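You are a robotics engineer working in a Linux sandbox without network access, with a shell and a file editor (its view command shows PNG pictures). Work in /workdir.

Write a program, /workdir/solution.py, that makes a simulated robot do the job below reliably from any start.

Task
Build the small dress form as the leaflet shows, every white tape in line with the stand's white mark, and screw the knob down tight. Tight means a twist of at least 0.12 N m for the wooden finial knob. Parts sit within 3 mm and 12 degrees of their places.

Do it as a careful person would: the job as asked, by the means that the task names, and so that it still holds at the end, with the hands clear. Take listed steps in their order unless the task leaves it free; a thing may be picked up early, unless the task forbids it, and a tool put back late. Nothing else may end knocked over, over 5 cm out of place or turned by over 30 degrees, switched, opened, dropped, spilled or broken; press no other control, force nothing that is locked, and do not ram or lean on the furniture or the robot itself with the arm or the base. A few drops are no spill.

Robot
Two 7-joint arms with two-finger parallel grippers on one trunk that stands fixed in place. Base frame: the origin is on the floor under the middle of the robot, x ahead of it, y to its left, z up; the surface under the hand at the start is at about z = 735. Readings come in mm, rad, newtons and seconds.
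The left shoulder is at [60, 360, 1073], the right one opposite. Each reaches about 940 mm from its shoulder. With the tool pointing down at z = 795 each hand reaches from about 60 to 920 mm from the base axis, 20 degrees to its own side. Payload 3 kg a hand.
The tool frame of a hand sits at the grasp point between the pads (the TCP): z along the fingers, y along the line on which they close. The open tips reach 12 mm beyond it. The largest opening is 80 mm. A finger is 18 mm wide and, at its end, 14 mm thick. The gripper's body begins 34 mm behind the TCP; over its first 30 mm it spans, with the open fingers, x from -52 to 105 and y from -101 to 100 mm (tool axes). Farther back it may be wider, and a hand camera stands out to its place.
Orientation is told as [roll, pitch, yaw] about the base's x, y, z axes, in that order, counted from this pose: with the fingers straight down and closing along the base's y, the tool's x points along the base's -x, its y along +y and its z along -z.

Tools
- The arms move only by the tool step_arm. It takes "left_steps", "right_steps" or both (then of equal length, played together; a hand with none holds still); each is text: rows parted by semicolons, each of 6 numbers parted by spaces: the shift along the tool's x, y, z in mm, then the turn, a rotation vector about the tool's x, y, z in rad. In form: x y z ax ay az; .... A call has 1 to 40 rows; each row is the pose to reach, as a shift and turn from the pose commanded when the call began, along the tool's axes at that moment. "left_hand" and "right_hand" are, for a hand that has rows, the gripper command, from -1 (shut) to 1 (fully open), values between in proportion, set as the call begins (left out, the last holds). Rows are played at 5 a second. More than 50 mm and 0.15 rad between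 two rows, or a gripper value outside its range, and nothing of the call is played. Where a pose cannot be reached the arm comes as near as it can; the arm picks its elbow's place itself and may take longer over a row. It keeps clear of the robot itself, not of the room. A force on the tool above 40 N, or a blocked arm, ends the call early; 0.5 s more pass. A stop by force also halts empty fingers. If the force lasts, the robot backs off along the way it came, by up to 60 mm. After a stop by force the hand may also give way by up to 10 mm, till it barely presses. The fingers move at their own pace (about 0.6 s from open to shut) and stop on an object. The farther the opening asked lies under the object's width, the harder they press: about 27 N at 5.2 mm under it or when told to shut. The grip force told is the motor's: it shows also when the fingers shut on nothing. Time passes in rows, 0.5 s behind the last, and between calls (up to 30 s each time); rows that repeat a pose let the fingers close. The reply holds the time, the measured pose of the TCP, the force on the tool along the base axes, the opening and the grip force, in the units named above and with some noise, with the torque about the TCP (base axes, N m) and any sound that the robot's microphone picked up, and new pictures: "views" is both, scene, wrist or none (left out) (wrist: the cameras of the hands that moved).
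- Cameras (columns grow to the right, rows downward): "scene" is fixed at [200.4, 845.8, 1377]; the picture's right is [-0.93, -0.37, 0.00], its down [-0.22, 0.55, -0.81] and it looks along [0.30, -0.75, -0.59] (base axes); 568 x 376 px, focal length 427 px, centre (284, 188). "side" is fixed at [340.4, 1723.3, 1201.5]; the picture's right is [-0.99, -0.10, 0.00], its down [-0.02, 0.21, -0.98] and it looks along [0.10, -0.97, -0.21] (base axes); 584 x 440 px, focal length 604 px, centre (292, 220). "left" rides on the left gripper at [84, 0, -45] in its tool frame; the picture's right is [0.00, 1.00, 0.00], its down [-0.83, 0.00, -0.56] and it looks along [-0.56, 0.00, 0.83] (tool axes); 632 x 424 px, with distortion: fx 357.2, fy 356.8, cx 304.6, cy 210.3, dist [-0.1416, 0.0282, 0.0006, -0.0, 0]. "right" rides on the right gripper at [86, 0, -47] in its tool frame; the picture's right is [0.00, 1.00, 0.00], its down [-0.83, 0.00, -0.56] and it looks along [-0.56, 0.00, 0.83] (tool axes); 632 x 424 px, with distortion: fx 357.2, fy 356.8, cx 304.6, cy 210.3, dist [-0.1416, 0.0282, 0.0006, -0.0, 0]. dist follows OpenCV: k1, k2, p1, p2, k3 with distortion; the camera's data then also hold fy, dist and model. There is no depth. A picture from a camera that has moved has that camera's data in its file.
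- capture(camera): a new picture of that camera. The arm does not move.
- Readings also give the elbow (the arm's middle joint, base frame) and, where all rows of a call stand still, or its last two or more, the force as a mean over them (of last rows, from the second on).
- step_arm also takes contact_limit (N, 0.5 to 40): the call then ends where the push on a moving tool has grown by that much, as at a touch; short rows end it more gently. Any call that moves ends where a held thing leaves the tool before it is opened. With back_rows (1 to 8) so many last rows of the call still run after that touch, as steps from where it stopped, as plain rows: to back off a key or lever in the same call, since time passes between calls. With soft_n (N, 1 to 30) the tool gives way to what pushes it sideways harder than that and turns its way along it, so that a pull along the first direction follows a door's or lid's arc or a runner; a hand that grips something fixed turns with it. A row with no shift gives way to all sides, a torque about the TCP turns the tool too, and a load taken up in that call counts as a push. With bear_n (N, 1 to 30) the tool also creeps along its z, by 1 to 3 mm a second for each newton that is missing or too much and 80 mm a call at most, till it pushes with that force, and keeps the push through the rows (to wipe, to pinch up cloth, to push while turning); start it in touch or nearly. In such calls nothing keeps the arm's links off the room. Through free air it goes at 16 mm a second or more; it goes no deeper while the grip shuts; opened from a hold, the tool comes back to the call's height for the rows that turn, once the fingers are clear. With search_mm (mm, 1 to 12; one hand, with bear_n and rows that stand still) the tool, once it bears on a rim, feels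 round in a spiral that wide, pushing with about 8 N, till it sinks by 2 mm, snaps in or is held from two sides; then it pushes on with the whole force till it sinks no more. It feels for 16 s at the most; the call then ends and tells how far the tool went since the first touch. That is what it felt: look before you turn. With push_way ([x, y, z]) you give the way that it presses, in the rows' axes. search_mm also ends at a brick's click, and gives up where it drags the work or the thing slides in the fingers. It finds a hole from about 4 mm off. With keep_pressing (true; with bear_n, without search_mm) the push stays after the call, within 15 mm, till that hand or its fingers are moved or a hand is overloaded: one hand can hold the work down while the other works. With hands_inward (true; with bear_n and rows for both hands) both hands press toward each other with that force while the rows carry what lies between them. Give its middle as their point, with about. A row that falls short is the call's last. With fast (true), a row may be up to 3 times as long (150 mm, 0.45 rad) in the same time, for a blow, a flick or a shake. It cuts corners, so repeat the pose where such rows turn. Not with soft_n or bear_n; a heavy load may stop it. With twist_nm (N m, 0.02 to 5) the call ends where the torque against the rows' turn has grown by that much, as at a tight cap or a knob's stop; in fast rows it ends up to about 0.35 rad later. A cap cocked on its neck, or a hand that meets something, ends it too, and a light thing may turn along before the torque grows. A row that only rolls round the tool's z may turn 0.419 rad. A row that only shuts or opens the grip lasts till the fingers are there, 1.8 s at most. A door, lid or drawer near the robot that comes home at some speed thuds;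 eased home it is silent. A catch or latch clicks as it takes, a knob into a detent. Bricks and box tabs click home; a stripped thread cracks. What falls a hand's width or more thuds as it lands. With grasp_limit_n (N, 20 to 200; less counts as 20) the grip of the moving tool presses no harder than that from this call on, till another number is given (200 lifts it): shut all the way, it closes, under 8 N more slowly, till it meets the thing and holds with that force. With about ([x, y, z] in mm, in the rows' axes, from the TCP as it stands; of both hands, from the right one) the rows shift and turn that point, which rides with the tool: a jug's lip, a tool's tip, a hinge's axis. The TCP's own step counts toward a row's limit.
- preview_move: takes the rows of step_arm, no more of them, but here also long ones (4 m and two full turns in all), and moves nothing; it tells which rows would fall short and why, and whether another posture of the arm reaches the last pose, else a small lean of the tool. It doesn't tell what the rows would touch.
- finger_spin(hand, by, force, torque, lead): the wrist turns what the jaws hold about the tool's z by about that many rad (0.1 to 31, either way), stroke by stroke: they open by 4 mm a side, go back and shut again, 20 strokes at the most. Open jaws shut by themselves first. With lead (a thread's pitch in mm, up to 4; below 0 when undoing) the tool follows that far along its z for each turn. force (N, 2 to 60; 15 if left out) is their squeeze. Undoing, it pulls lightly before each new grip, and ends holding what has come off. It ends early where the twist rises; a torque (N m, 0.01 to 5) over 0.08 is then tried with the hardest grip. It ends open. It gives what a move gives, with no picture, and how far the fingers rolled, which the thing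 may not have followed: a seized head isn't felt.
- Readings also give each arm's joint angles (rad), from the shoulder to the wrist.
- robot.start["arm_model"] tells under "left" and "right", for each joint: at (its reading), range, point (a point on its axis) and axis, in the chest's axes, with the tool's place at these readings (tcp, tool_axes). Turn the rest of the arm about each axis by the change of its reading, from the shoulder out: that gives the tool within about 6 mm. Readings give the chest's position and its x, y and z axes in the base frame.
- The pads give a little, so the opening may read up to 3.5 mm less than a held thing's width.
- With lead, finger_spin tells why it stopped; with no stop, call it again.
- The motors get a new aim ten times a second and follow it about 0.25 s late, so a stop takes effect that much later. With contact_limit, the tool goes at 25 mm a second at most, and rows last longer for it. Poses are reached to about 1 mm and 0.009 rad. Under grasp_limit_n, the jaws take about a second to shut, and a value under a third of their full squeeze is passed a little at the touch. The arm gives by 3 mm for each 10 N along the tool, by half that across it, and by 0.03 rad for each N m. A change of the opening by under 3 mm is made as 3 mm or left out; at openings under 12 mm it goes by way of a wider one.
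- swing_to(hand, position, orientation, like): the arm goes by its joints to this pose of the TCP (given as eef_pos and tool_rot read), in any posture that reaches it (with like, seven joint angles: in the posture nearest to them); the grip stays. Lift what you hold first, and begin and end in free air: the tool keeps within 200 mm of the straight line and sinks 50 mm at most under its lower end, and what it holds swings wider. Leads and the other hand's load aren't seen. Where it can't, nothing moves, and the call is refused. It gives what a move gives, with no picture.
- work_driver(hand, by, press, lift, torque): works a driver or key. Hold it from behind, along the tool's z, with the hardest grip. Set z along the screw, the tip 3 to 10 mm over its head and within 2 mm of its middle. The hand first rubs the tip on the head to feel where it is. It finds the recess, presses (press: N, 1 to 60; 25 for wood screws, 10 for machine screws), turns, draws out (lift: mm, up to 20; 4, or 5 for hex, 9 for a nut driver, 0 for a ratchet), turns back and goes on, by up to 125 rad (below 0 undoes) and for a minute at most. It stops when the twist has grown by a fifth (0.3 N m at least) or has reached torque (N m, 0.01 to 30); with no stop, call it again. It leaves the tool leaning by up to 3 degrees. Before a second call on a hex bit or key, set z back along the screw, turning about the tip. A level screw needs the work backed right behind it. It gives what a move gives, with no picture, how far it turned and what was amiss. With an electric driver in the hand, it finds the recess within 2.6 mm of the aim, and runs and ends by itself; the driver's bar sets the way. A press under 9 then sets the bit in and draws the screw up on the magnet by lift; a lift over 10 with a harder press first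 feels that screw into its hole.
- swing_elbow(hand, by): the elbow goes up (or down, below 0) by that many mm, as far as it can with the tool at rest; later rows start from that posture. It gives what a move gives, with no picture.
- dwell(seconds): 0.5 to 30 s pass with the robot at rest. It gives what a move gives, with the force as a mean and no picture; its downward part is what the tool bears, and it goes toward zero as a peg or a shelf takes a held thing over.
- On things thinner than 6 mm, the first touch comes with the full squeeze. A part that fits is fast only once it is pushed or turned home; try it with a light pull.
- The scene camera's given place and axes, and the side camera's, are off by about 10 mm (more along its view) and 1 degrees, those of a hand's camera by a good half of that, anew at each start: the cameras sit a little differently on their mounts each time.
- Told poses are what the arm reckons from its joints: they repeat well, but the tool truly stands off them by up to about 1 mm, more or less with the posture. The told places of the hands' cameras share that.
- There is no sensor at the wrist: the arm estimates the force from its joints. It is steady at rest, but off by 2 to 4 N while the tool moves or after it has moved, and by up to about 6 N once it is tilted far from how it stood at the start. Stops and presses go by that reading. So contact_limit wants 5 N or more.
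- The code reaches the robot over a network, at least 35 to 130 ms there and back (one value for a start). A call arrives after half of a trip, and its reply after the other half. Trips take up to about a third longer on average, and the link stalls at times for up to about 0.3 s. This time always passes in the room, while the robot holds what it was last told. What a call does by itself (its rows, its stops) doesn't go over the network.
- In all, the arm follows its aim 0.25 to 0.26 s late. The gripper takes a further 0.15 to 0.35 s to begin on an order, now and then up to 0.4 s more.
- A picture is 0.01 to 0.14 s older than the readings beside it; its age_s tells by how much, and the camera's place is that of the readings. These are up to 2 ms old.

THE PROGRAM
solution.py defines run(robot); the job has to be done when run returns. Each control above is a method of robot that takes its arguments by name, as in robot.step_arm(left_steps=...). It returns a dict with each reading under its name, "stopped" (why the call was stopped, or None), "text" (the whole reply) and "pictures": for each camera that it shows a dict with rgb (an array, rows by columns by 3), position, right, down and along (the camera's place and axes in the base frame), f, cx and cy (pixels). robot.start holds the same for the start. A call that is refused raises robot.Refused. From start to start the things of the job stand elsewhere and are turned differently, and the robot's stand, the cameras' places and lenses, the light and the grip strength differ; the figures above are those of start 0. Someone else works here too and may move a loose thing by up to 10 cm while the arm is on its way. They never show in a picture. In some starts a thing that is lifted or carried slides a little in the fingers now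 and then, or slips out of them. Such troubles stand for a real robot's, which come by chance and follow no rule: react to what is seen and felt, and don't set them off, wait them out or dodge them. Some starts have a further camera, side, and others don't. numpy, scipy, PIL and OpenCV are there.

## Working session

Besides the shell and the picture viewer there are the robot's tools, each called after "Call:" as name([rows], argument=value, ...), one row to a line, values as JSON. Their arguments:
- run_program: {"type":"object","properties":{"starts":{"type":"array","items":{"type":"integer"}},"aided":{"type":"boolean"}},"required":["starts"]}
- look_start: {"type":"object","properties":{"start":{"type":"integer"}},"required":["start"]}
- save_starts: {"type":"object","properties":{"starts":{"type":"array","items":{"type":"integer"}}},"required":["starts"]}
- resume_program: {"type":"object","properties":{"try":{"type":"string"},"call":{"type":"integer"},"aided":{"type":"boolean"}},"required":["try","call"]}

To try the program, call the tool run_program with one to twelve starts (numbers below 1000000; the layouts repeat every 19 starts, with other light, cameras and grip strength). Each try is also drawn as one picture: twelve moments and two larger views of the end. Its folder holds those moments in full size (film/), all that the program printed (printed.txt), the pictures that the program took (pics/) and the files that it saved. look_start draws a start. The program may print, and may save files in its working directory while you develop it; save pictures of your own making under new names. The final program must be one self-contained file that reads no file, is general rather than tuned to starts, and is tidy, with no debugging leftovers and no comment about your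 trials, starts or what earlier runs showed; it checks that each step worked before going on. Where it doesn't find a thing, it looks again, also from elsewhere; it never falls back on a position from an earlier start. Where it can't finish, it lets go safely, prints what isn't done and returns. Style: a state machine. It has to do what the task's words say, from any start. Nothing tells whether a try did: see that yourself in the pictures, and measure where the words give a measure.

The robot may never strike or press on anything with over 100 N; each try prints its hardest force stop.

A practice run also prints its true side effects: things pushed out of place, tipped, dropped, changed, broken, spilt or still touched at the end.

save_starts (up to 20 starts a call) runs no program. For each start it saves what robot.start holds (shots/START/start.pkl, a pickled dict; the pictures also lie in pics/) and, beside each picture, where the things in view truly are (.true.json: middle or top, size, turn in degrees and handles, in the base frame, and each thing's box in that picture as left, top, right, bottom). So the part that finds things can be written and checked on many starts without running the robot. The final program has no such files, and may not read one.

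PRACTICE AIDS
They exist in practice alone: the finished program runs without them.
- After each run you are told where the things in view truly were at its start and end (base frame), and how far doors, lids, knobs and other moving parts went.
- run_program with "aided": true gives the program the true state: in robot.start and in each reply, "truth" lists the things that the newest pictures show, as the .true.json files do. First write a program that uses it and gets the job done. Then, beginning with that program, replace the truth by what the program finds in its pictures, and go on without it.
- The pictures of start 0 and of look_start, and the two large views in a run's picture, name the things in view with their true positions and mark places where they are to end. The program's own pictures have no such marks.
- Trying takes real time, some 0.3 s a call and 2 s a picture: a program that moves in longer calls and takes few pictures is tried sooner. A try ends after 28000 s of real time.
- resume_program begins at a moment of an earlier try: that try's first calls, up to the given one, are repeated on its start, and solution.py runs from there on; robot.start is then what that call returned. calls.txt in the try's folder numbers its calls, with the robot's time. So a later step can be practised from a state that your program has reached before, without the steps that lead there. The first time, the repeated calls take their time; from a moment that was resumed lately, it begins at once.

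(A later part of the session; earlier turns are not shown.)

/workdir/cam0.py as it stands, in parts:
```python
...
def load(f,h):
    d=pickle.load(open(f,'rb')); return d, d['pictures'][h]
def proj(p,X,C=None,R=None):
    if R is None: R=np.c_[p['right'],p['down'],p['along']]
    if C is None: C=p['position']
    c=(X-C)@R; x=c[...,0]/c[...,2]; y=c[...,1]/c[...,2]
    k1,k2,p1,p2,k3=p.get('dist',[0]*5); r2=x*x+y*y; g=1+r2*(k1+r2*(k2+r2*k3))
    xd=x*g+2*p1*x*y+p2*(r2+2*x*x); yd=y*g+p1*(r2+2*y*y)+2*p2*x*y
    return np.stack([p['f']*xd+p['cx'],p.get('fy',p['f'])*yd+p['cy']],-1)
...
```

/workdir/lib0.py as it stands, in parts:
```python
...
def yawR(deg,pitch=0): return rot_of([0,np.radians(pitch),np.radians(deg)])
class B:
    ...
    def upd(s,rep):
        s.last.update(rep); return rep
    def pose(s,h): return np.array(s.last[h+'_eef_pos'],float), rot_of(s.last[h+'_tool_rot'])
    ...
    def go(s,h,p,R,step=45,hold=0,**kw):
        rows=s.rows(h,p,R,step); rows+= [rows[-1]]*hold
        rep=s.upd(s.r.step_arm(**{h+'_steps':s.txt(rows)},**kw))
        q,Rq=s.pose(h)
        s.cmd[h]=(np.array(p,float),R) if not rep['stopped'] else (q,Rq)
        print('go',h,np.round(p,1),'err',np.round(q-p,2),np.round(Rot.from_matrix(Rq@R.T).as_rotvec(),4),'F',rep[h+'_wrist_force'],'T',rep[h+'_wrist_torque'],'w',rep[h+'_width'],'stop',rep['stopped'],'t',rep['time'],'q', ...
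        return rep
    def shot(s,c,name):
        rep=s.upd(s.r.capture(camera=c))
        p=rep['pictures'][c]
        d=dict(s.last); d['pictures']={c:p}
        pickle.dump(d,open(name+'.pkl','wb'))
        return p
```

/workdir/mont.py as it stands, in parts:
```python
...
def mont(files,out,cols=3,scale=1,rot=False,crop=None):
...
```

```bash
cd /workdir; ls; ls runs; cat lib0.py; echo ------; cat solution.py | sed -n '/^def run/,$p'; echo -----; cat cam0.py kin0.py mont.py
```

```text
cam0.py
gridcal.py
kin0.py
lib0.py
mont.py
pics
runs
shots
solution.py
start0
tmp
002_start0
003_start0
004_start0
005_start0
005_start1
005_start2
005_start3
005_start4
005_start5
005_start6
005_start7
005_start8
005_start9
import numpy as np, cv2, pickle
from scipy.spatial.transform import Rotation as Rot
R0=np.diag([-1.,1.,-1.])
def rot_of(rpy): return Rot.from_euler('xyz',rpy).as_matrix()@R0
def yawR(deg,pitch=0): return rot_of([0,np.radians(pitch),np.radians(deg)])
class B:
    def __init__(s,robot):
        s.r=robot; s.last=dict(robot.start); s.n=0
        s.cmd={h:s.pose(h) for h in ('left','right')}
    def upd(s,rep):
        s.last.update(rep); return rep
    def pose(s,h): return np.array(s.last[h+'_eef_pos'],float), rot_of(s.last[h+'_tool_rot'])
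    def rows(s,h,p,R,step=45,astep=0.14):
        p0,Rc=s.cmd[h]
        d=Rc.T@(np.array(p,float)-p0); w=Rot.from_matrix(Rc.T@R).as_rotvec()
        n=int(max(1,np.ceil(np.linalg.norm(d)/step),np.ceil(np.linalg.norm(w)/astep)))
        return [np.r_[d,w]*(i+1)/n for i in range(n)]
    def txt(s,rows): return '; '.join(' '.join('%.5f'%v for v in r) for r in rows)
    def go(s,h,p,R,step=45,hold=0,**kw):
        rows=s.rows(h,p,R,step); rows+= [rows[-1]]*hold
        rep=s.upd(s.r.step_arm(**{h+'_steps':s.txt(rows)},**kw))
        q,Rq=s.pose(h)
        s.cmd[h]=(np.array(p,float),R) if not rep['stopped'] else (q,Rq)
        print('go',h,np.round(p,1),'err',np.round(q-p,2),np.round(Rot.from_matrix(Rq@R.T).as_rotvec(),4),'F',rep[h+'_wrist_force'],'T',rep[h+'_wrist_torque'],'w',rep[h+'_width'],'stop',rep['stopped'],'t',rep['time'],'q',rep[h+'_joint angles'],[l for l in rep['text'].split('\n') if 'heard' in l])
        return rep
    def shot(s,c,name):
        rep=s.upd(s.r.capture(camera=c))
        p=rep['pictures'][c]
        d=dict(s.last); d['pictures']={c:p}
        pickle.dump(d,open(name+'.pkl','wb'))
        return p
------
def run(robot):
    b=B(robot)
    T={t['name']:t for t in robot.start['truth']}
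    pickle.dump(robot.start,open('start.pkl','wb'))
    def cam_pose(c,yaw,pitch,roll=0):
        R=rot_of(np.radians([roll,pitch,yaw])); return np.array(c)-R@[85,0,-47],R
    for h in ('left','right'):
        p,R=b.cmd[h]; b.go(h,[p[0],p[1],1130],R)
    b.go('right',[420,-340,1130],yawR(0))
    for h,s in (('left',1),('right',-1)):
        for i,(x,y,roll) in enumerate([(420,90,0),(600,90,0),(600,320,10),(420,320,10)]):
            b.go(h,*cam_pose([x,s*y,1207],0,24,s*roll),hold=1); b.shot(h,'%s_s%d'%(h,i))
        c=np.array([t for t in b.last['truth']+list(T.values()) if 'stand' in t['name']][0]['centre'])
        for i,yaw in enumerate((35,-45,-125)):
            R=yawR(s*yaw)
            if i==0: b.go(h,np.r_[c[:2],1090]+R@[-25,0,0],R)
            b.go(h,np.r_[c[:2],1040]+R@[-25,0,0],R,hold=1); b.shot(h,'%s_r%d'%(h,i))
        b.go(h,np.r_[c[:2],1090],yawR(s*-45))
        b.go(h,[420,s*350,1130],yawR(0))
    p,R=b.pose('right'); q=b.last['right_joint angles']
    print(robot.swing_to(hand='right',position=[450,-300,1100],orientation=[0,0,0.5],like=[q[0]-0.5,q[1],q[2]+0.5,q[3],0.3,q[5],q[6]-0.5])['text'])
-----
import numpy as np, cv2, pickle
from scipy.spatial.transform import Rotation as Rot
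R0=np.diag([-1.,1.,-1.])
def rot_of(rpy): return Rot.from_euler('xyz',rpy).as_matrix()@R0
def load(f,h):
    d=pickle.load(open(f,'rb')); return d, d['pictures'][h]
def proj(p,X,C=None,R=None):
    if R is None: R=np.c_[p['right'],p['down'],p['along']]
    if C is None: C=p['position']
    c=(X-C)@R; x=c[...,0]/c[...,2]; y=c[...,1]/c[...,2]
    k1,k2,p1,p2,k3=p.get('dist',[0]*5); r2=x*x+y*y; g=1+r2*(k1+r2*(k2+r2*k3))
    xd=x*g+2*p1*x*y+p2*(r2+2*x*x); yd=y*g+p1*(r2+2*y*y)+2*p2*x*y
    return np.stack([p['f']*xd+p['cx'],p.get('fy',p['f'])*yd+p['cy']],-1)
def ortho(p,x0,x1,y0,y1,z=741,s=2):
    X,Y=np.meshgrid(np.arange(x0,x1,1/s),np.arange(y0,y1,1/s),indexing='ij')
    uv=proj(p,np.stack([X,Y,X*0+z],-1)).astype(np.float32)
    return cv2.remap(p['rgb'],uv[...,0],uv[...,1],cv2.INTER_CUBIC)
import numpy as np,pickle,re,cv2
from scipy.spatial.transform import Rotation as Rot
R0=np.diag([-1.,1.,-1.])
def rot_of(rpy): return Rot.from_euler('xyz',rpy).as_matrix()@R0
def rod(v): return cv2.Rodrigues(np.asarray(v,float))[0]
class Kin:
    def __init__(s,start,h):
        m=start['arm_model'][h]; A=np.array(start['chest axes']).T; c=np.array(start['chest position'])
        s.at=np.array(m['at']); s.lim=np.array(m['range']); s.P=np.array(m['point'])@A.T+c; s.A=np.array(m['axis'])@A.T
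        s.tcp=A@m['tcp']+c; s.R=A@np.array(m['tool_axes']).T
    def fk(s,q):
        R=np.eye(3); t=np.zeros(3); P=[];A=[]
        for p,a,d in zip(s.P,s.A,q-s.at):
            P.append(R@p+t); A.append(R@a); Q=rod(a*d); t=t+R@(p-Q@p); R=R@Q
        return np.array(P),np.array(A),R@s.tcp+t,R@s.R
    def step(s,q,p,R,n=4):
        for _ in range(n):
            P,A,t,Rt=s.fk(q); J=np.r_[np.cross(A,t-P).T/1000,A.T]; e=np.r_[(p-t)/1000,cv2.Rodrigues(R@Rt.T)[0].ravel()]
            q=np.clip(q+J.T@np.linalg.solve(J@J.T+1e-5*np.eye(6),e),s.lim[:,0],s.lim[:,1])
        return q
    def follow(s,q,p,R,n=10):
        _,_,p0,Ra=s.fk(q); w=Rot.from_matrix(Ra.T@R).as_rotvec()
        for i in range(1,n+1): q=s.step(q,p0+(p-p0)*i/n,Ra@rod(w*i/n))
        return q
if __name__=='__main__':
    st=pickle.load(open('shots/0/start.pkl','rb')); K={h:Kin(st,h) for h in('left','right')}; last={}
    for l in open('runs/004_start0/printed.txt'):
        if not l.startswith('go'): continue
        h=l.split()[1]; q=np.array(eval(l.split(' q ')[1].split(']')[0]+']'))
        P,A,t,R=K[h].fk(q)
        if h in last and np.abs(q-last[h]).max()>0.1:
            qs=K[h].follow(last[h],t,R); P2=K[h].fk(qs)[0]
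            print(h,t.round(),'dq',np.abs(qs-q).max().round(2),'elbow',P[3].round(),(P2[3]-P[3]).round(),'wrist',(P2[5]-P[5]).round())
        last[h]=q
import sys,cv2,numpy as np
def mont(files,out,cols=3,scale=1,rot=False,crop=None):
    ims=[]
    for f in files:
        im=cv2.imread(f) if isinstance(f,str) else f
        if crop: im=im[crop[1]:crop[3],crop[0]:crop[2]]
        if rot: im=im[::-1,::-1]
        im=cv2.resize(im,None,fx=scale,fy=scale,interpolation=cv2.INTER_CUBIC if scale>1 else cv2.INTER_AREA)
        ims.append(im)
    H=max(i.shape[0] for i in ims);W=max(i.shape[1] for i in ims)
    rows=(len(ims)+cols-1)//cols
    M=np.zeros((rows*H,cols*W,3),np.uint8)
    for k,i in enumerate(ims): M[k//cols*H:k//cols*H+i.shape[0],k%cols*W:k%cols*W+i.shape[1]]=i
    cv2.imwrite(out,M)
```

View /workdir/start0/pics/000_scene.png

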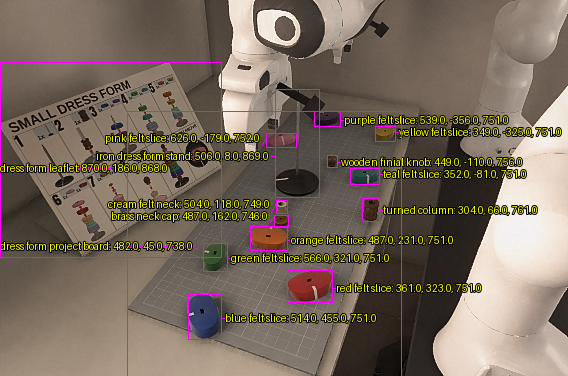

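```bash
cd /workdir; cat > tmp/v1.py <<'E'
import sys; sys.path.insert(0,'.')
from cam0 import *; from mont import mont
k=sys.argv[1]
ims=[]
for h in('left','right'):
    for i in range(4):
        d,p=load(f'runs/005_start{k}/{h}_s{i}.pkl',h); ims.append(p['rgb'][::-1,::-1,::-1].copy())
mont(ims,'tmp/m.png',cols=3,scale=1)
E
python tmp/v1.py 1
```

```text
(no output)
```

View /workdir/tmp/m.png

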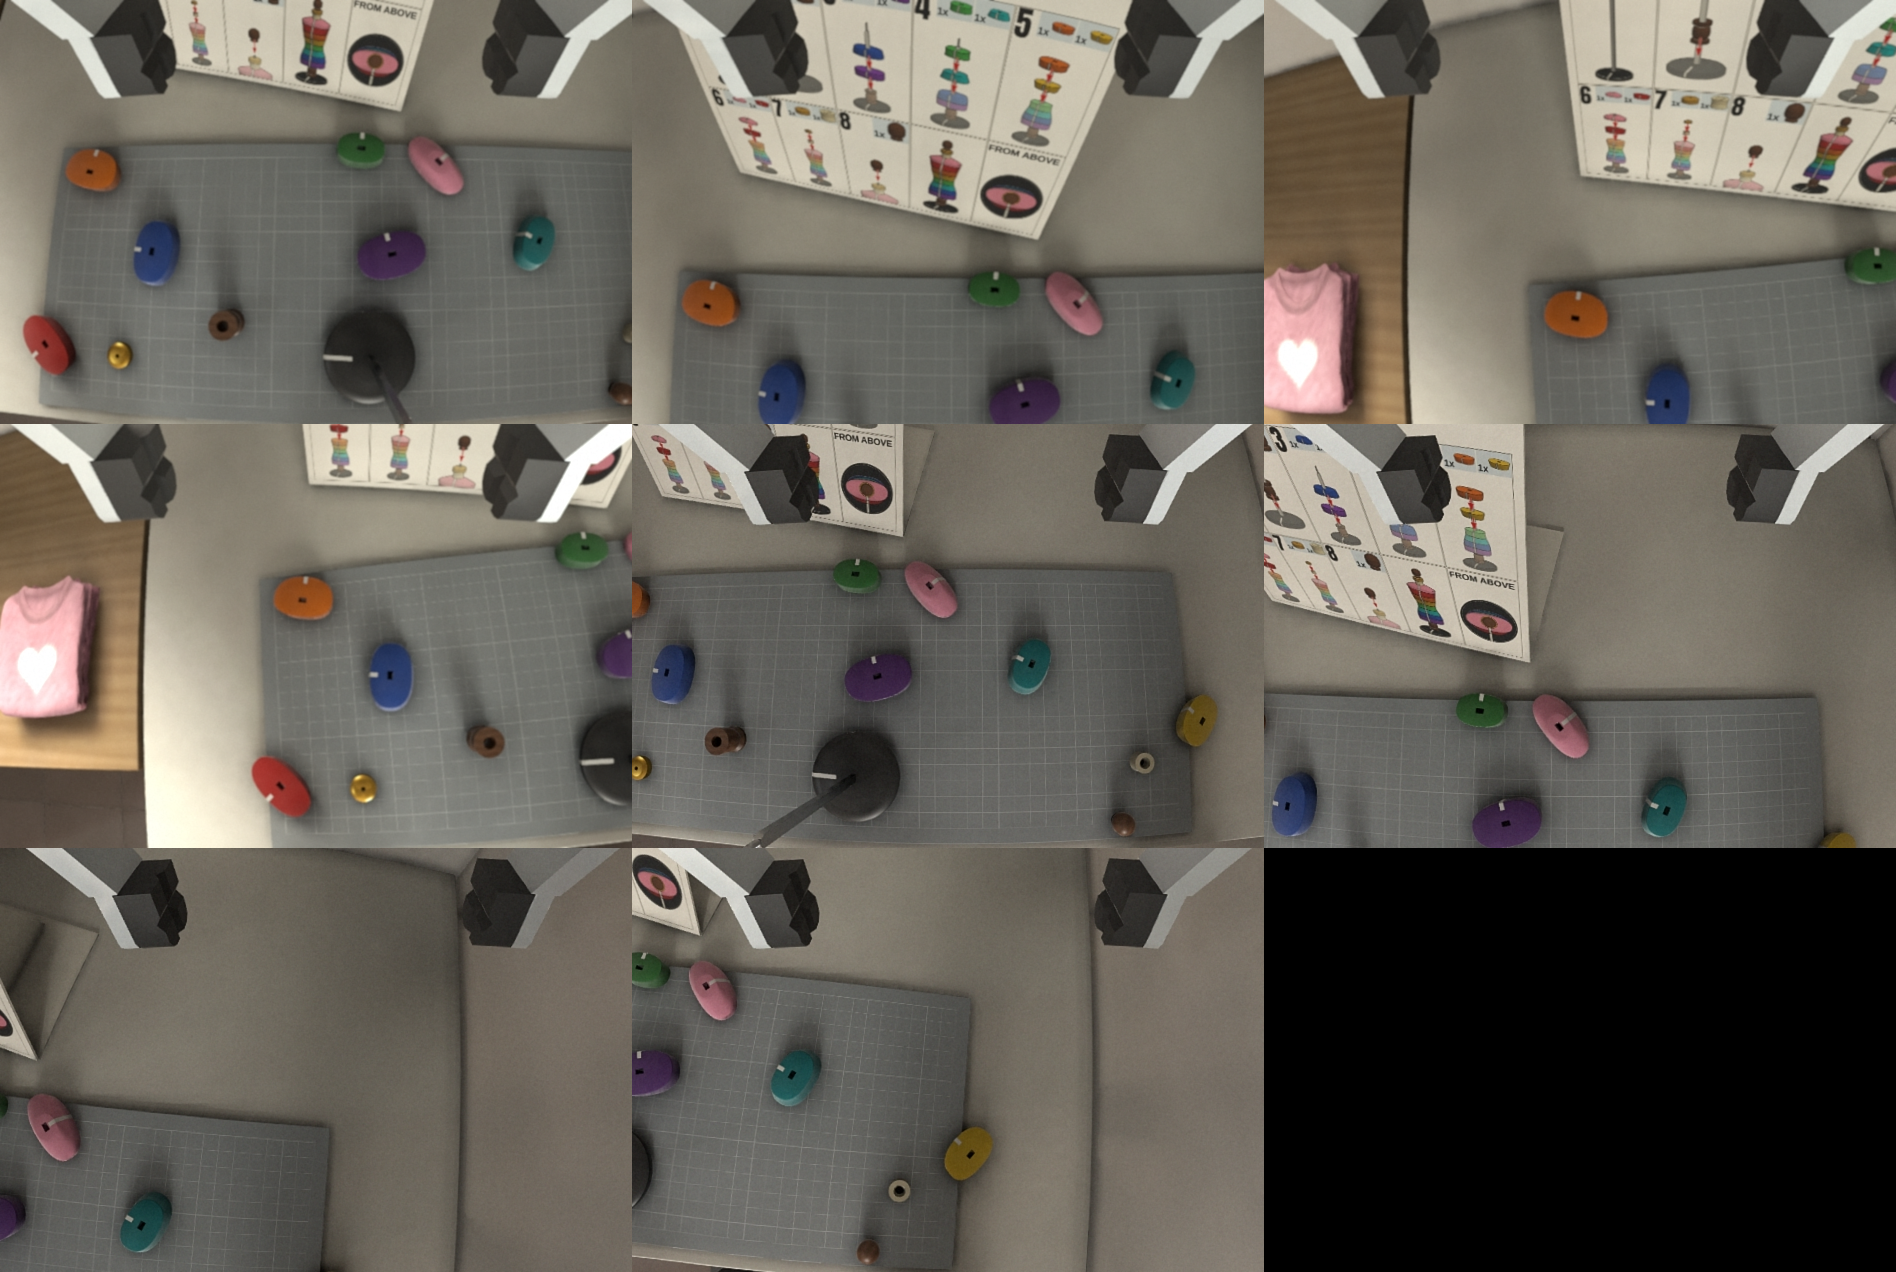

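```bash
cd /workdir; cat > tmp/v2.py <<'E'
import sys; sys.path.insert(0,'.')
from cam0 import *; from mont import mont
import glob
G=pickle.load(open('tmp/gridposes.pkl','rb'))
ims=[]
for n in sys.argv[1:]:
    for i in range(4):
        f=f'runs/004_start0/{n}_{i}.pkl'
        d=pickle.load(open(f,'rb')); h=list(d['pictures'])[0]; p=d['pictures'][h]
        t=[t for t in d['truth'] if n in t['name'].replace(' ','')][0]
        C,R=G[f][:2]
        uv=proj(p,np.array(t['centre'],float),C,R); dist=np.linalg.norm(C-t['centre'])
        print(n,i,h,t['centre'],t['yaw'],uv.round(),dist.round(),C.round())
        r=int(357/dist*(t['size'][0]/2+12))
        M=np.array([[230/r,0,230-uv[0]*230/r],[0,230/r,230-uv[1]*230/r]])
        ims.append(cv2.warpAffine(p['rgb'],M,(460,460),flags=cv2.INTER_CUBIC)[::-1,::-1,::-1].copy())
mont(ims,'tmp/m.png',cols=4,scale=1)
E
python tmp/v2.py purple green pink
```

```text
purple 0 right [539.0, -356.0, 751.0] 49.0 [308. 214.] 132.0 [ 464. -357.  859.]
purple 1 right [539.0, -356.0, 751.0] 49.0 [305. 214.] 131.0 [ 513. -426.  859.]
purple 2 right [539.0, -356.0, 751.0] 49.0 [307. 203.] 236.0 [ 409. -357.  948.]
purple 3 right [539.0, -356.0, 751.0] 49.0 [308. 208.] 130.0 [ 513. -288.  859.]
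green 0 left [566.0, 321.0, 751.0] 99.0 [311. 220.] 142.0 [482. 319. 865.]
green 1 left [566.0, 321.0, 751.0] 99.0 [312. 220.] 142.0 [540. 241. 866.]
green 2 left [566.0, 321.0, 751.0] 99.0 [310. 207.] 247.0 [427. 319. 956.]
green 3 left [566.0, 321.0, 751.0] 99.0 [311. 219.] 142.0 [535. 399. 866.]
pink 0 right [626.0, -179.0, 752.0] -137.0 [260. 231.] 129.0 [ 547. -166.  854.]
pink 1 right [626.0, -179.0, 752.0] -137.0 [275. 187.] 119.0 [ 599. -234.  854.]
pink 2 right [626.0, -179.0, 752.0] -137.0 [280. 213.] 234.0 [ 493. -169.  944.]
pink 3 right [626.0, -179.0, 752.0] -137.0 [302. 254.] 136.0 [593. -96. 854.]
```

View /workdir/tmp/m.png

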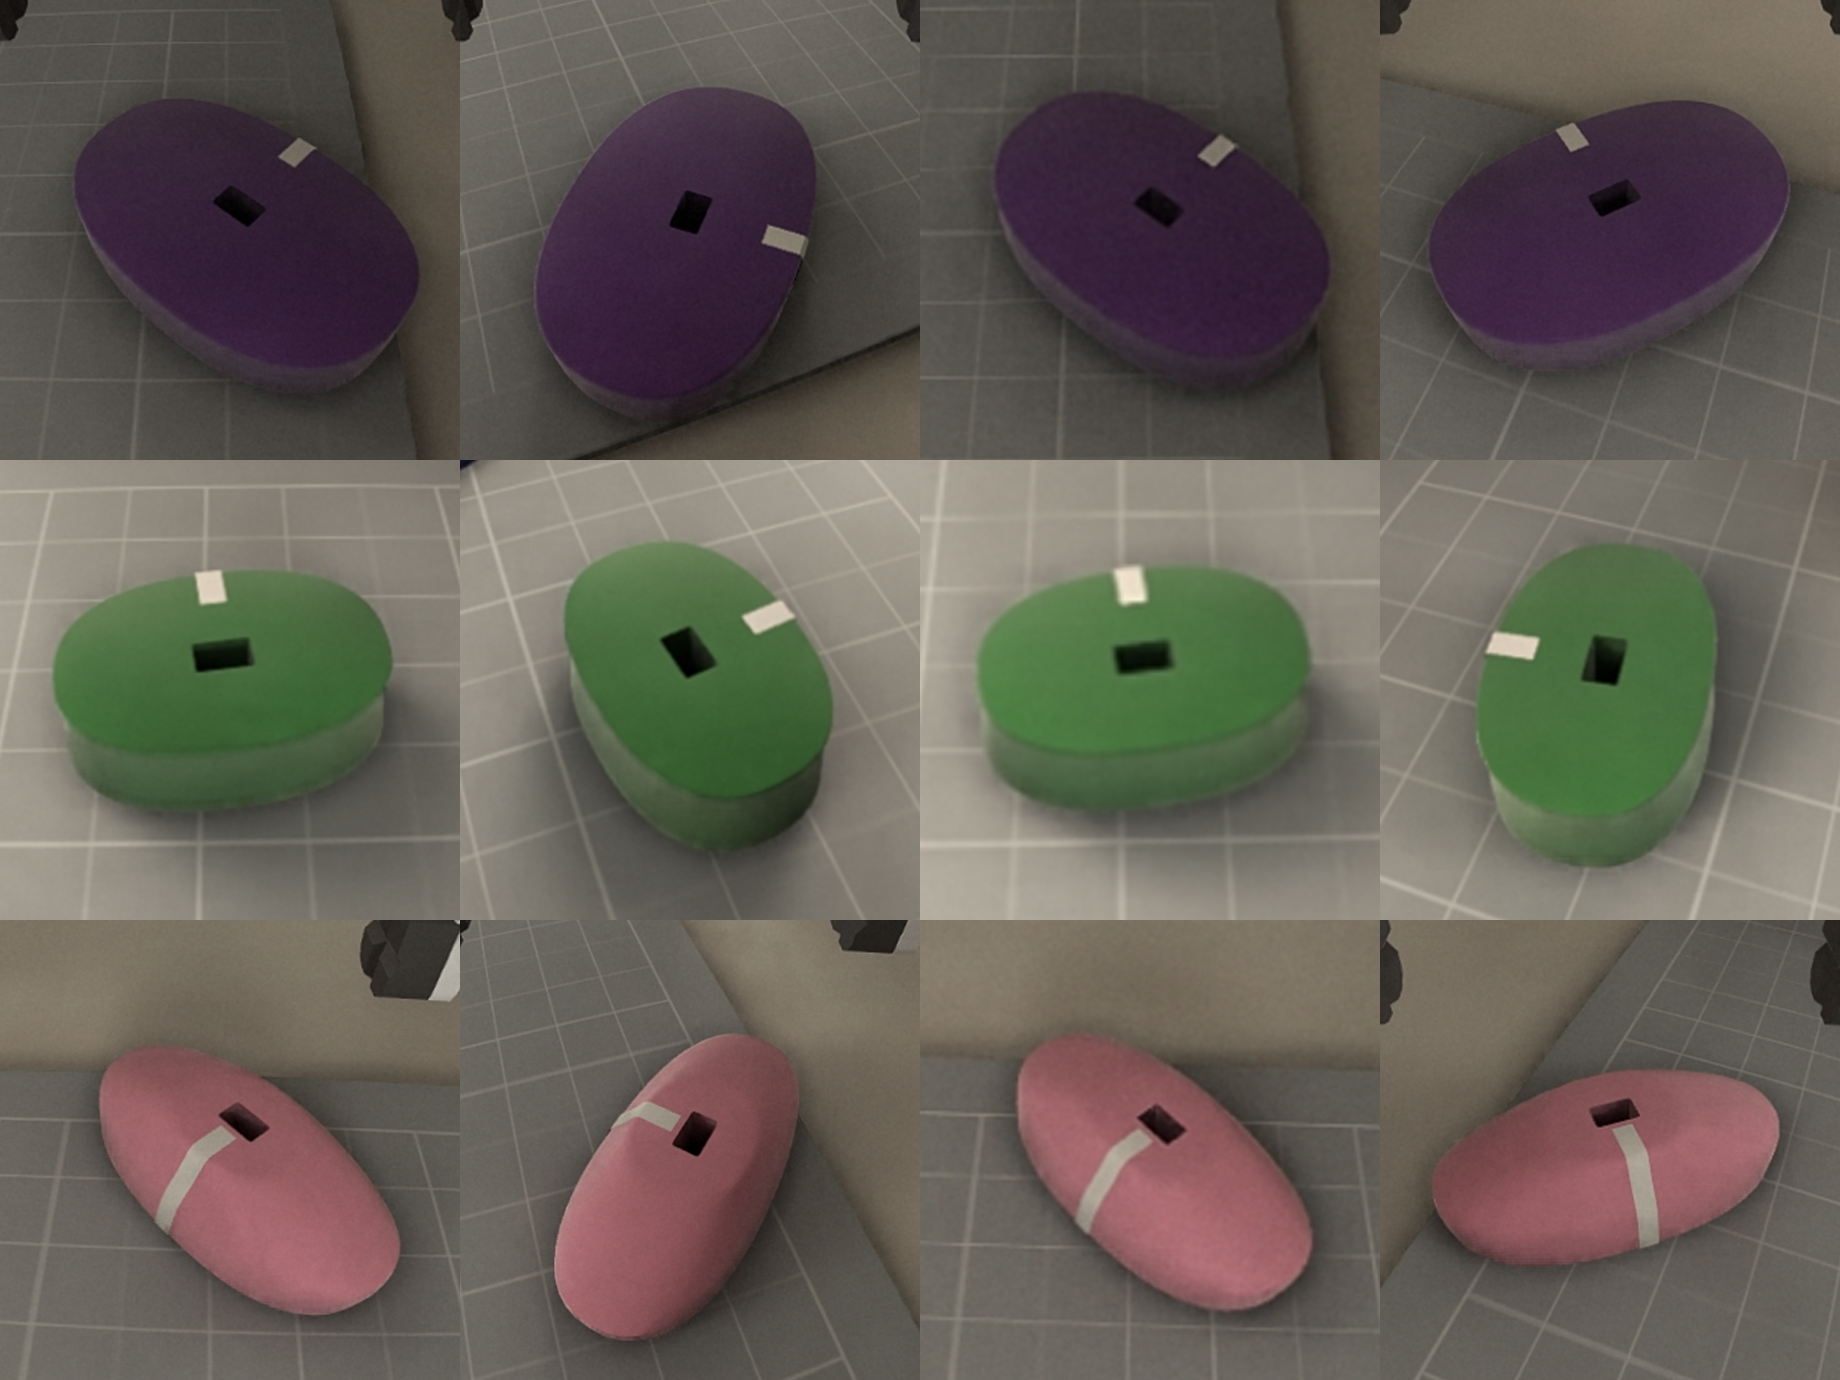

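```bash
cd /workdir; cat > tmp/holes.py <<'E'
import sys; sys.path.insert(0,'.')
from cam0 import *; from mont import mont
G=pickle.load(open('tmp/gridposes.pkl','rb'))
ims=[]
for n,H in [('purple',20),('blue',20),('teal',20),('green',20),('yellow',20),('orange',20),('red',20),('pink',22)]:
    acc=[]
    for i in (0,1,3):
        f=f'runs/004_start0/{n}_{i}.pkl'
        d=pickle.load(open(f,'rb')); h=list(d['pictures'])[0]; p=d['pictures'][h]
        t=[t for t in d['truth'] if n in t['name'].replace(' ','')][0]
        C,R=G[f][:2]
        a=np.radians(t['yaw']); ex=np.array([np.cos(a),np.sin(a),0]); ey=np.array([-np.sin(a),np.cos(a),0])
        s=5; X,Y=np.meshgrid(np.arange(-50,50,1/s),np.arange(-33,33,1/s))
        P=np.array([*t['centre'][:2],741+H])+X[...,None]*ex+Y[...,None]*ey
        uv=proj(p,P,C,R).astype(np.float32)
        o=cv2.remap(p['rgb'],uv[...,0],uv[...,1],cv2.INTER_CUBIC); acc.append(o.astype(float))
        g=o.max(2).astype(float); c=(np.abs(X)<12)&(np.abs(Y)<12)
        fg=np.median(g[c]); m=((g<0.6*fg)&c).astype(np.uint8)
        cs=max(cv2.findContours(m,0,1)[0],key=len); (cx,cy),(w,hh),an=cv2.minAreaRect(cs)
        if w<hh: w,hh,an=hh,w,an-90
        print(n,i,t['size'],'hole c',round(cx/s-50,2),round(cy/s-33,2),'size',round((w+1)/s,2),round((hh+1)/s,2),'ang',round(an,1))
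    ims.append(np.mean(acc,0).astype(np.uint8)[...,::-1].copy())
mont(ims,'tmp/m.png',cols=3,scale=1)
E
python tmp/holes.py
```

```text
purple 0 [86.0, 55.0, 20.0] hole c -1.9 -1.1 size 10.8 6.8 ang 0.0
purple 1 [86.0, 55.0, 20.0] hole c -1.9 -1.1 size 10.8 6.8 ang 0.0
purple 3 [86.0, 55.0, 20.0] hole c -1.9 -1.1 size 10.4 6.8 ang 0.0
blue 0 [86.0, 55.0, 20.0] hole c -0.2 -1.8 size 10.6 6.6 ang 0.0
blue 1 [86.0, 55.0, 20.0] hole c -0.3 -2.0 size 10.4 6.6 ang 0.0
blue 3 [86.0, 55.0, 20.0] hole c -0.2 -2.6 size 10.6 6.2 ang 0.0
teal 0 [78.0, 50.0, 20.0] hole c 1.0 -0.8 size 10.6 6.6 ang 0.0
teal 1 [78.0, 50.0, 20.0] hole c 1.0 -0.7 size 10.6 6.8 ang 0.0
teal 3 [78.0, 50.0, 20.0] hole c 1.0 -0.8 size 10.6 6.6 ang 0.0
green 0 [64.0, 43.0, 20.0] hole c 1.1 -0.5 size 10.4 6.4 ang -0.0
green 1 [64.0, 43.0, 20.0] hole c 1.0 -0.5 size 10.6 6.4 ang 0.0
green 3 [64.0, 43.0, 20.0] hole c 0.9 -0.5 size 10.4 6.4 ang 0.0
yellow 0 [72.0, 49.0, 20.0] hole c -1.2 4.7 size 10.6 6.8 ang 0.0
yellow 1 [72.0, 49.0, 20.0] hole c -1.3 4.7 size 10.8 6.8 ang 0.0
yellow 3 [72.0, 49.0, 20.0] hole c -1.0 4.8 size 10.2 6.6 ang 0.0
orange 0 [79.0, 54.0, 20.0] hole c 0.1 5.2 size 10.4 6.6 ang 0.0
orange 1 [79.0, 54.0, 20.0] hole c 0.3 5.1 size 10.4 6.4 ang 0.0
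orange 3 [79.0, 54.0, 20.0] hole c 0.3 5.3 size 10.4 6.4 ang 0.0
red 0 [88.0, 54.0, 20.0] hole c 0.1 4.9 size 10.4 6.4 ang 0.0
red 1 [88.0, 54.0, 20.0] hole c 0.0 4.8 size 10.6 6.6 ang 0.0
red 3 [88.0, 54.0, 20.0] hole c -0.3 4.9 size 10.0 6.4 ang -0.0
pink 0 [91.0, 47.0, 22.0] hole c 1.6 1.4 size 10.6 6.6 ang 0.0
pink 1 [91.0, 47.0, 22.0] hole c 1.7 1.6 size 10.8 6.6 ang 0.0
pink 3 [91.0, 47.0, 22.0] hole c 1.5 1.4 size 10.8 6.6 ang 0.0
```

View /workdir/tmp/m.png

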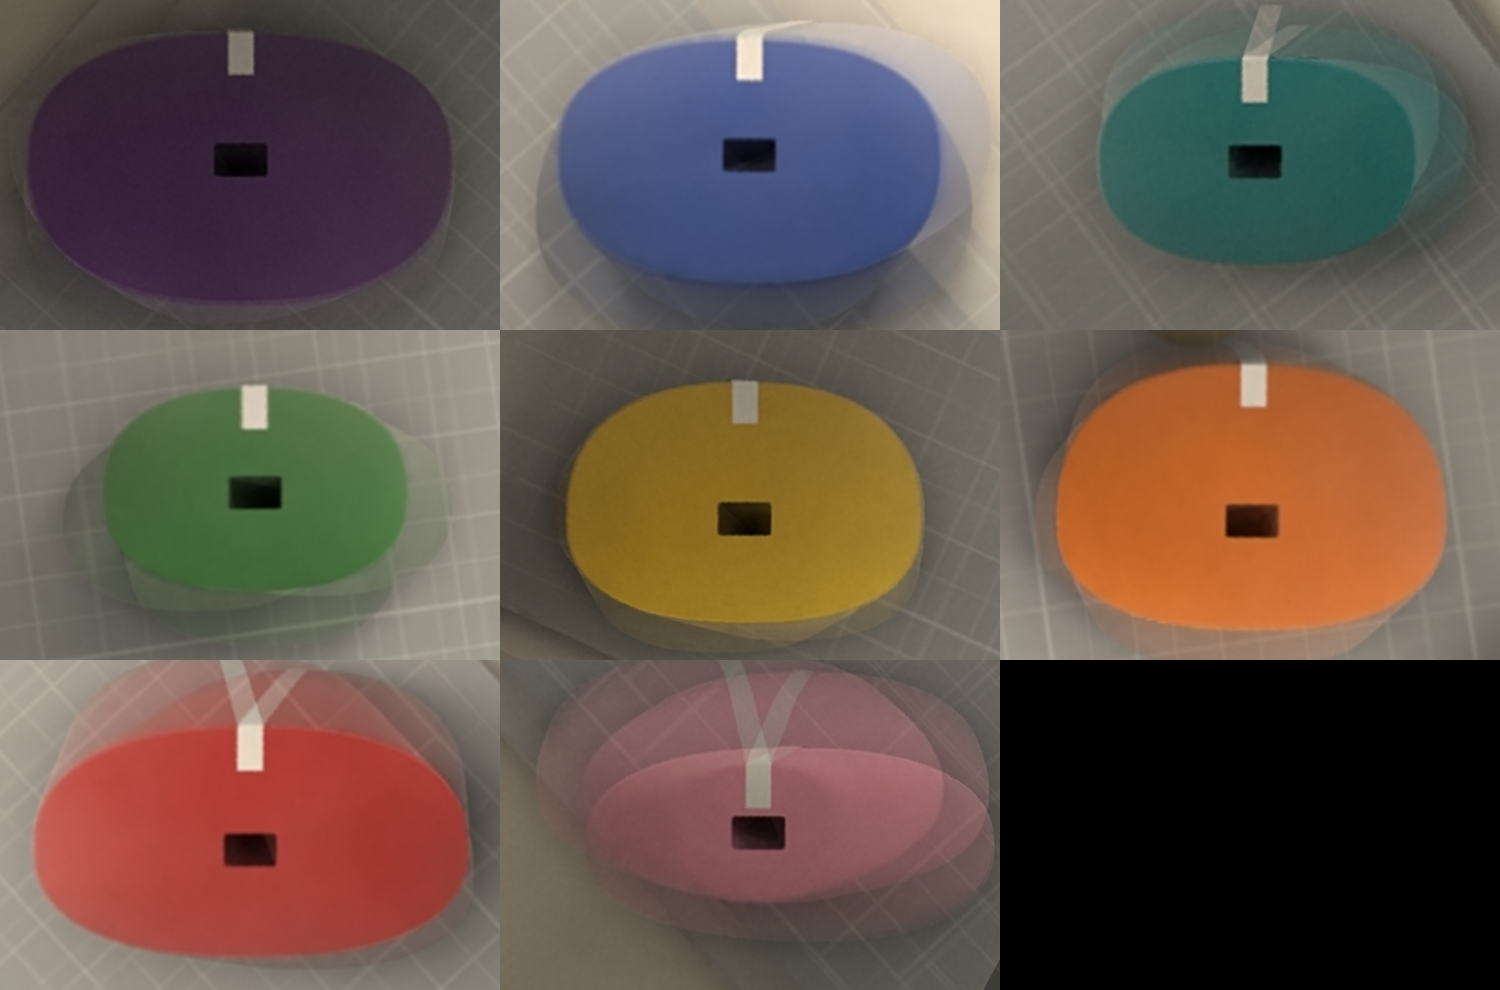

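```bash
cd /workdir; cp solution.py tmp/collect_survey.py; cat > tmp/exp1.py <<'E'

NAMES=['column','purple','blue','teal','green','yellow','orange','red','pink','felt neck','neck cap','knob']
HOLE={'purple':(-1.9,-1.1),'blue':(-0.2,-2),'teal':(1,-.8),'green':(1,-.5),'yellow':(-1.2,4.7),'orange':(.2,5.2),'red':(0,4.9),'pink':(1.6,1.4)}
GZ={'column':772,'knob':760}
LOG=open('log.txt','w')
import builtins
def print(*a): builtins.print(*a,file=LOG,flush=True)
def find(T,n): return [t for t in T if n in t['name']][0]
def turn_go(b,h,p,y0,y1):
    n=int(abs(y1-y0)//150)+1; p0=b.cmd[h][0]
    for i in range(1,n+1): b.go(h,p0+(np.array(p)-p0)*i/n,yawR(y0+(y1-y0)*i/n))
def run(robot):
    b=B(robot); T=robot.start['truth']; S=find(T,'stand'); sc=np.array(S['centre'][:2]); home={}
    for h,s in (('left',1),('right',-1)):
        p,R=b.cmd[h]; b.go(h,[p[0],p[1],1100],R); b.go(h,[420,s*380,1100],yawR(0),hold=1); home[h]=b.last[h+'_joint angles']
    for n in NAMES:
        t=find(T,n); c=np.array(t['centre'][:2],float); h='left' if c[1]>0 else 'right'; s=1 if h=='left' else -1
        if n in HOLE:
            a=np.radians(t['yaw']); c=c+HOLE[n][0]*np.array([np.cos(a),np.sin(a)])
            off=HOLE[n][1]
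            best=None
            for f in (0,180):
                y0=(s*(t['yaw']+f)+270)%360-270; y1=(s*(S['yaw']+f)+270)%360-270
                cost=max(abs(y0+90),abs(y1+90))
                if best is None or cost<best[0]: best=(cost,s*y0,s*y1,f)
            _,y0,y1,f=best
            hole=np.array([-np.sin(a),np.cos(a)])*off; a2=np.radians(S['yaw']); hole2=np.array([-np.sin(a2),np.cos(a2)])*off
        else: y0=y1=(-90*s if n in('felt neck','neck cap','knob') else 0); hole2=np.zeros(2)
        print('=====',n,h,y0,y1)
        gz=GZ.get(n,754.5); back=6 if n in HOLE else 0
        R=yawR(y0); g=np.r_[c,gz]+R@[-back,0,0]
        turn_go(b,h,np.r_[g[:2],1100],0,y0)
        b.go(h,g+[0,0,40],R); b.go(h,g,R,step=15,hold=2)
        b.go(h,g,R,hold=8,**{h+'_hand':-1}); b.shot(h,n+'_a')
        b.go(h,np.r_[g[:2],1060],R)
        R=yawR(y1); q=np.r_[sc-hole2,997+gz-741+6]+R@[-back,0,0]
        turn_go(b,h,np.r_[q[:2],1060],y0,y1)
        b.go(h,q,R,step=15,hold=2); b.shot(h,n+'_b')
        if n=='knob': break
        b.go(h,q-[0,0,26 if n!='neck cap' else 20],R,step=3,contact_limit=6); b.shot(h,n+'_c')
        if b.last['stopped'] or b.cmd[h][0][2]>q[2]-15:
            rep=b.upd(robot.step_arm(**{h+'_steps':'0 0 0 0 0 0;'*4+'0 0 0 0 0 0'},bear_n=5,search_mm=4)); print(rep['text']); b.cmd[h]=b.pose(h); b.shot(h,n+'_d')
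        p=b.cmd[h][0]
        b.go(h,p,R,hold=6,**{h+'_hand':1}); b.go(h,np.r_[p[:2],1060],R); b.shot(h,n+'_e')
        print([(t['name'],t['centre'],t['yaw']) for t in b.last['truth'] if n in t['name'] or 'stand' in t['name']])
        b.upd(robot.swing_to(hand=h,position=[420,s*380,1100],orientation=[0,0,0],like=home[h])); b.cmd[h]=(np.array([420,s*380,1100.]),yawR(0))
E
cat lib0.py tmp/exp1.py > solution.py
```

```text
(no output)
```

Call:
run_program(starts=[0], aided=true)

```text
start 0: the program ran to its end; ended at 309 s after 185 calls; force stops 2, the hardest at 40 N; side effects: df finial is still touched; picture: runs/006_start0/film.png
truly, at the start (base frame, mm): iron dress form stand middle [506.0, 8.0, 869.0], turned 112.0 degrees; turned column middle [304.0, 66.0, 761.0], turned 7.0 degrees; purple felt slice middle [539.0, -356.0, 751.0], turned 49.0 degrees; blue felt slice middle [514.0, 455.0, 751.0], turned 132.0 degrees; teal felt slice middle [352.0, -81.0, 751.0], turned -143.0 degrees; green felt slice middle [566.0, 321.0, 751.0], turned 99.0 degrees; yellow felt slice middle [349.0, -325.0, 751.0], turned 66.0 degrees; orange felt slice middle [487.0, 231.0, 751.0], turned 9.0 degrees; red felt slice middle [361.0, 323.0, 751.0], turned -137.0 degrees; pink felt slice middle [626.0, -179.0, 752.0], turned -137.0 degrees; cream felt neck middle [504.0, 118.0, 749.0], turned -4.0 degrees; brass neck cap middle [487.0, 162.0, 746.0], turned -101.0 degrees; wooden finial knob middle [449.0, -110.0, 756.0], turned -5.0 degrees; dress form project board middle [482.0, 45.0, 738.0], turned -89.0 degrees; dress form leaflet middle [870.0, 186.0, 868.0], turned -105.0 degrees
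truly, at the end (base frame, mm): iron dress form stand middle [506.0, 8.0, 869.0], turned 112.0 degrees; turned column middle [506.0, 8.0, 779.0], turned 8.0 degrees; purple felt slice middle [504.0, 7.0, 809.0], turned 111.0 degrees; blue felt slice middle [505.0, 7.0, 829.0], turned 112.0 degrees; teal felt slice middle [505.0, 7.0, 849.0], turned 111.0 degrees; green felt slice middle [506.0, 8.0, 868.0], turned 112.0 degrees; yellow felt slice middle [509.0, 9.0, 888.0], turned 112.0 degrees; orange felt slice middle [510.0, 9.0, 908.0], turned 112.0 degrees; red felt slice middle [510.0, 10.0, 928.0], turned 111.0 degrees; pink felt slice middle [507.0, 8.0, 949.0], turned 112.0 degrees; cream felt neck middle [506.0, 8.0, 968.0], turned 0.0 degrees; brass neck cap middle [506.0, 8.0, 982.0], turned -101.0 degrees; wooden finial knob middle [506.0, 8.0, 1019.0], turned -6.0 degrees; dress form project board middle [482.0, 45.0, 738.0], turned -89.0 degrees; dress form leaflet middle [870.0, 186.0, 868.0], turned -105.0 degrees
```

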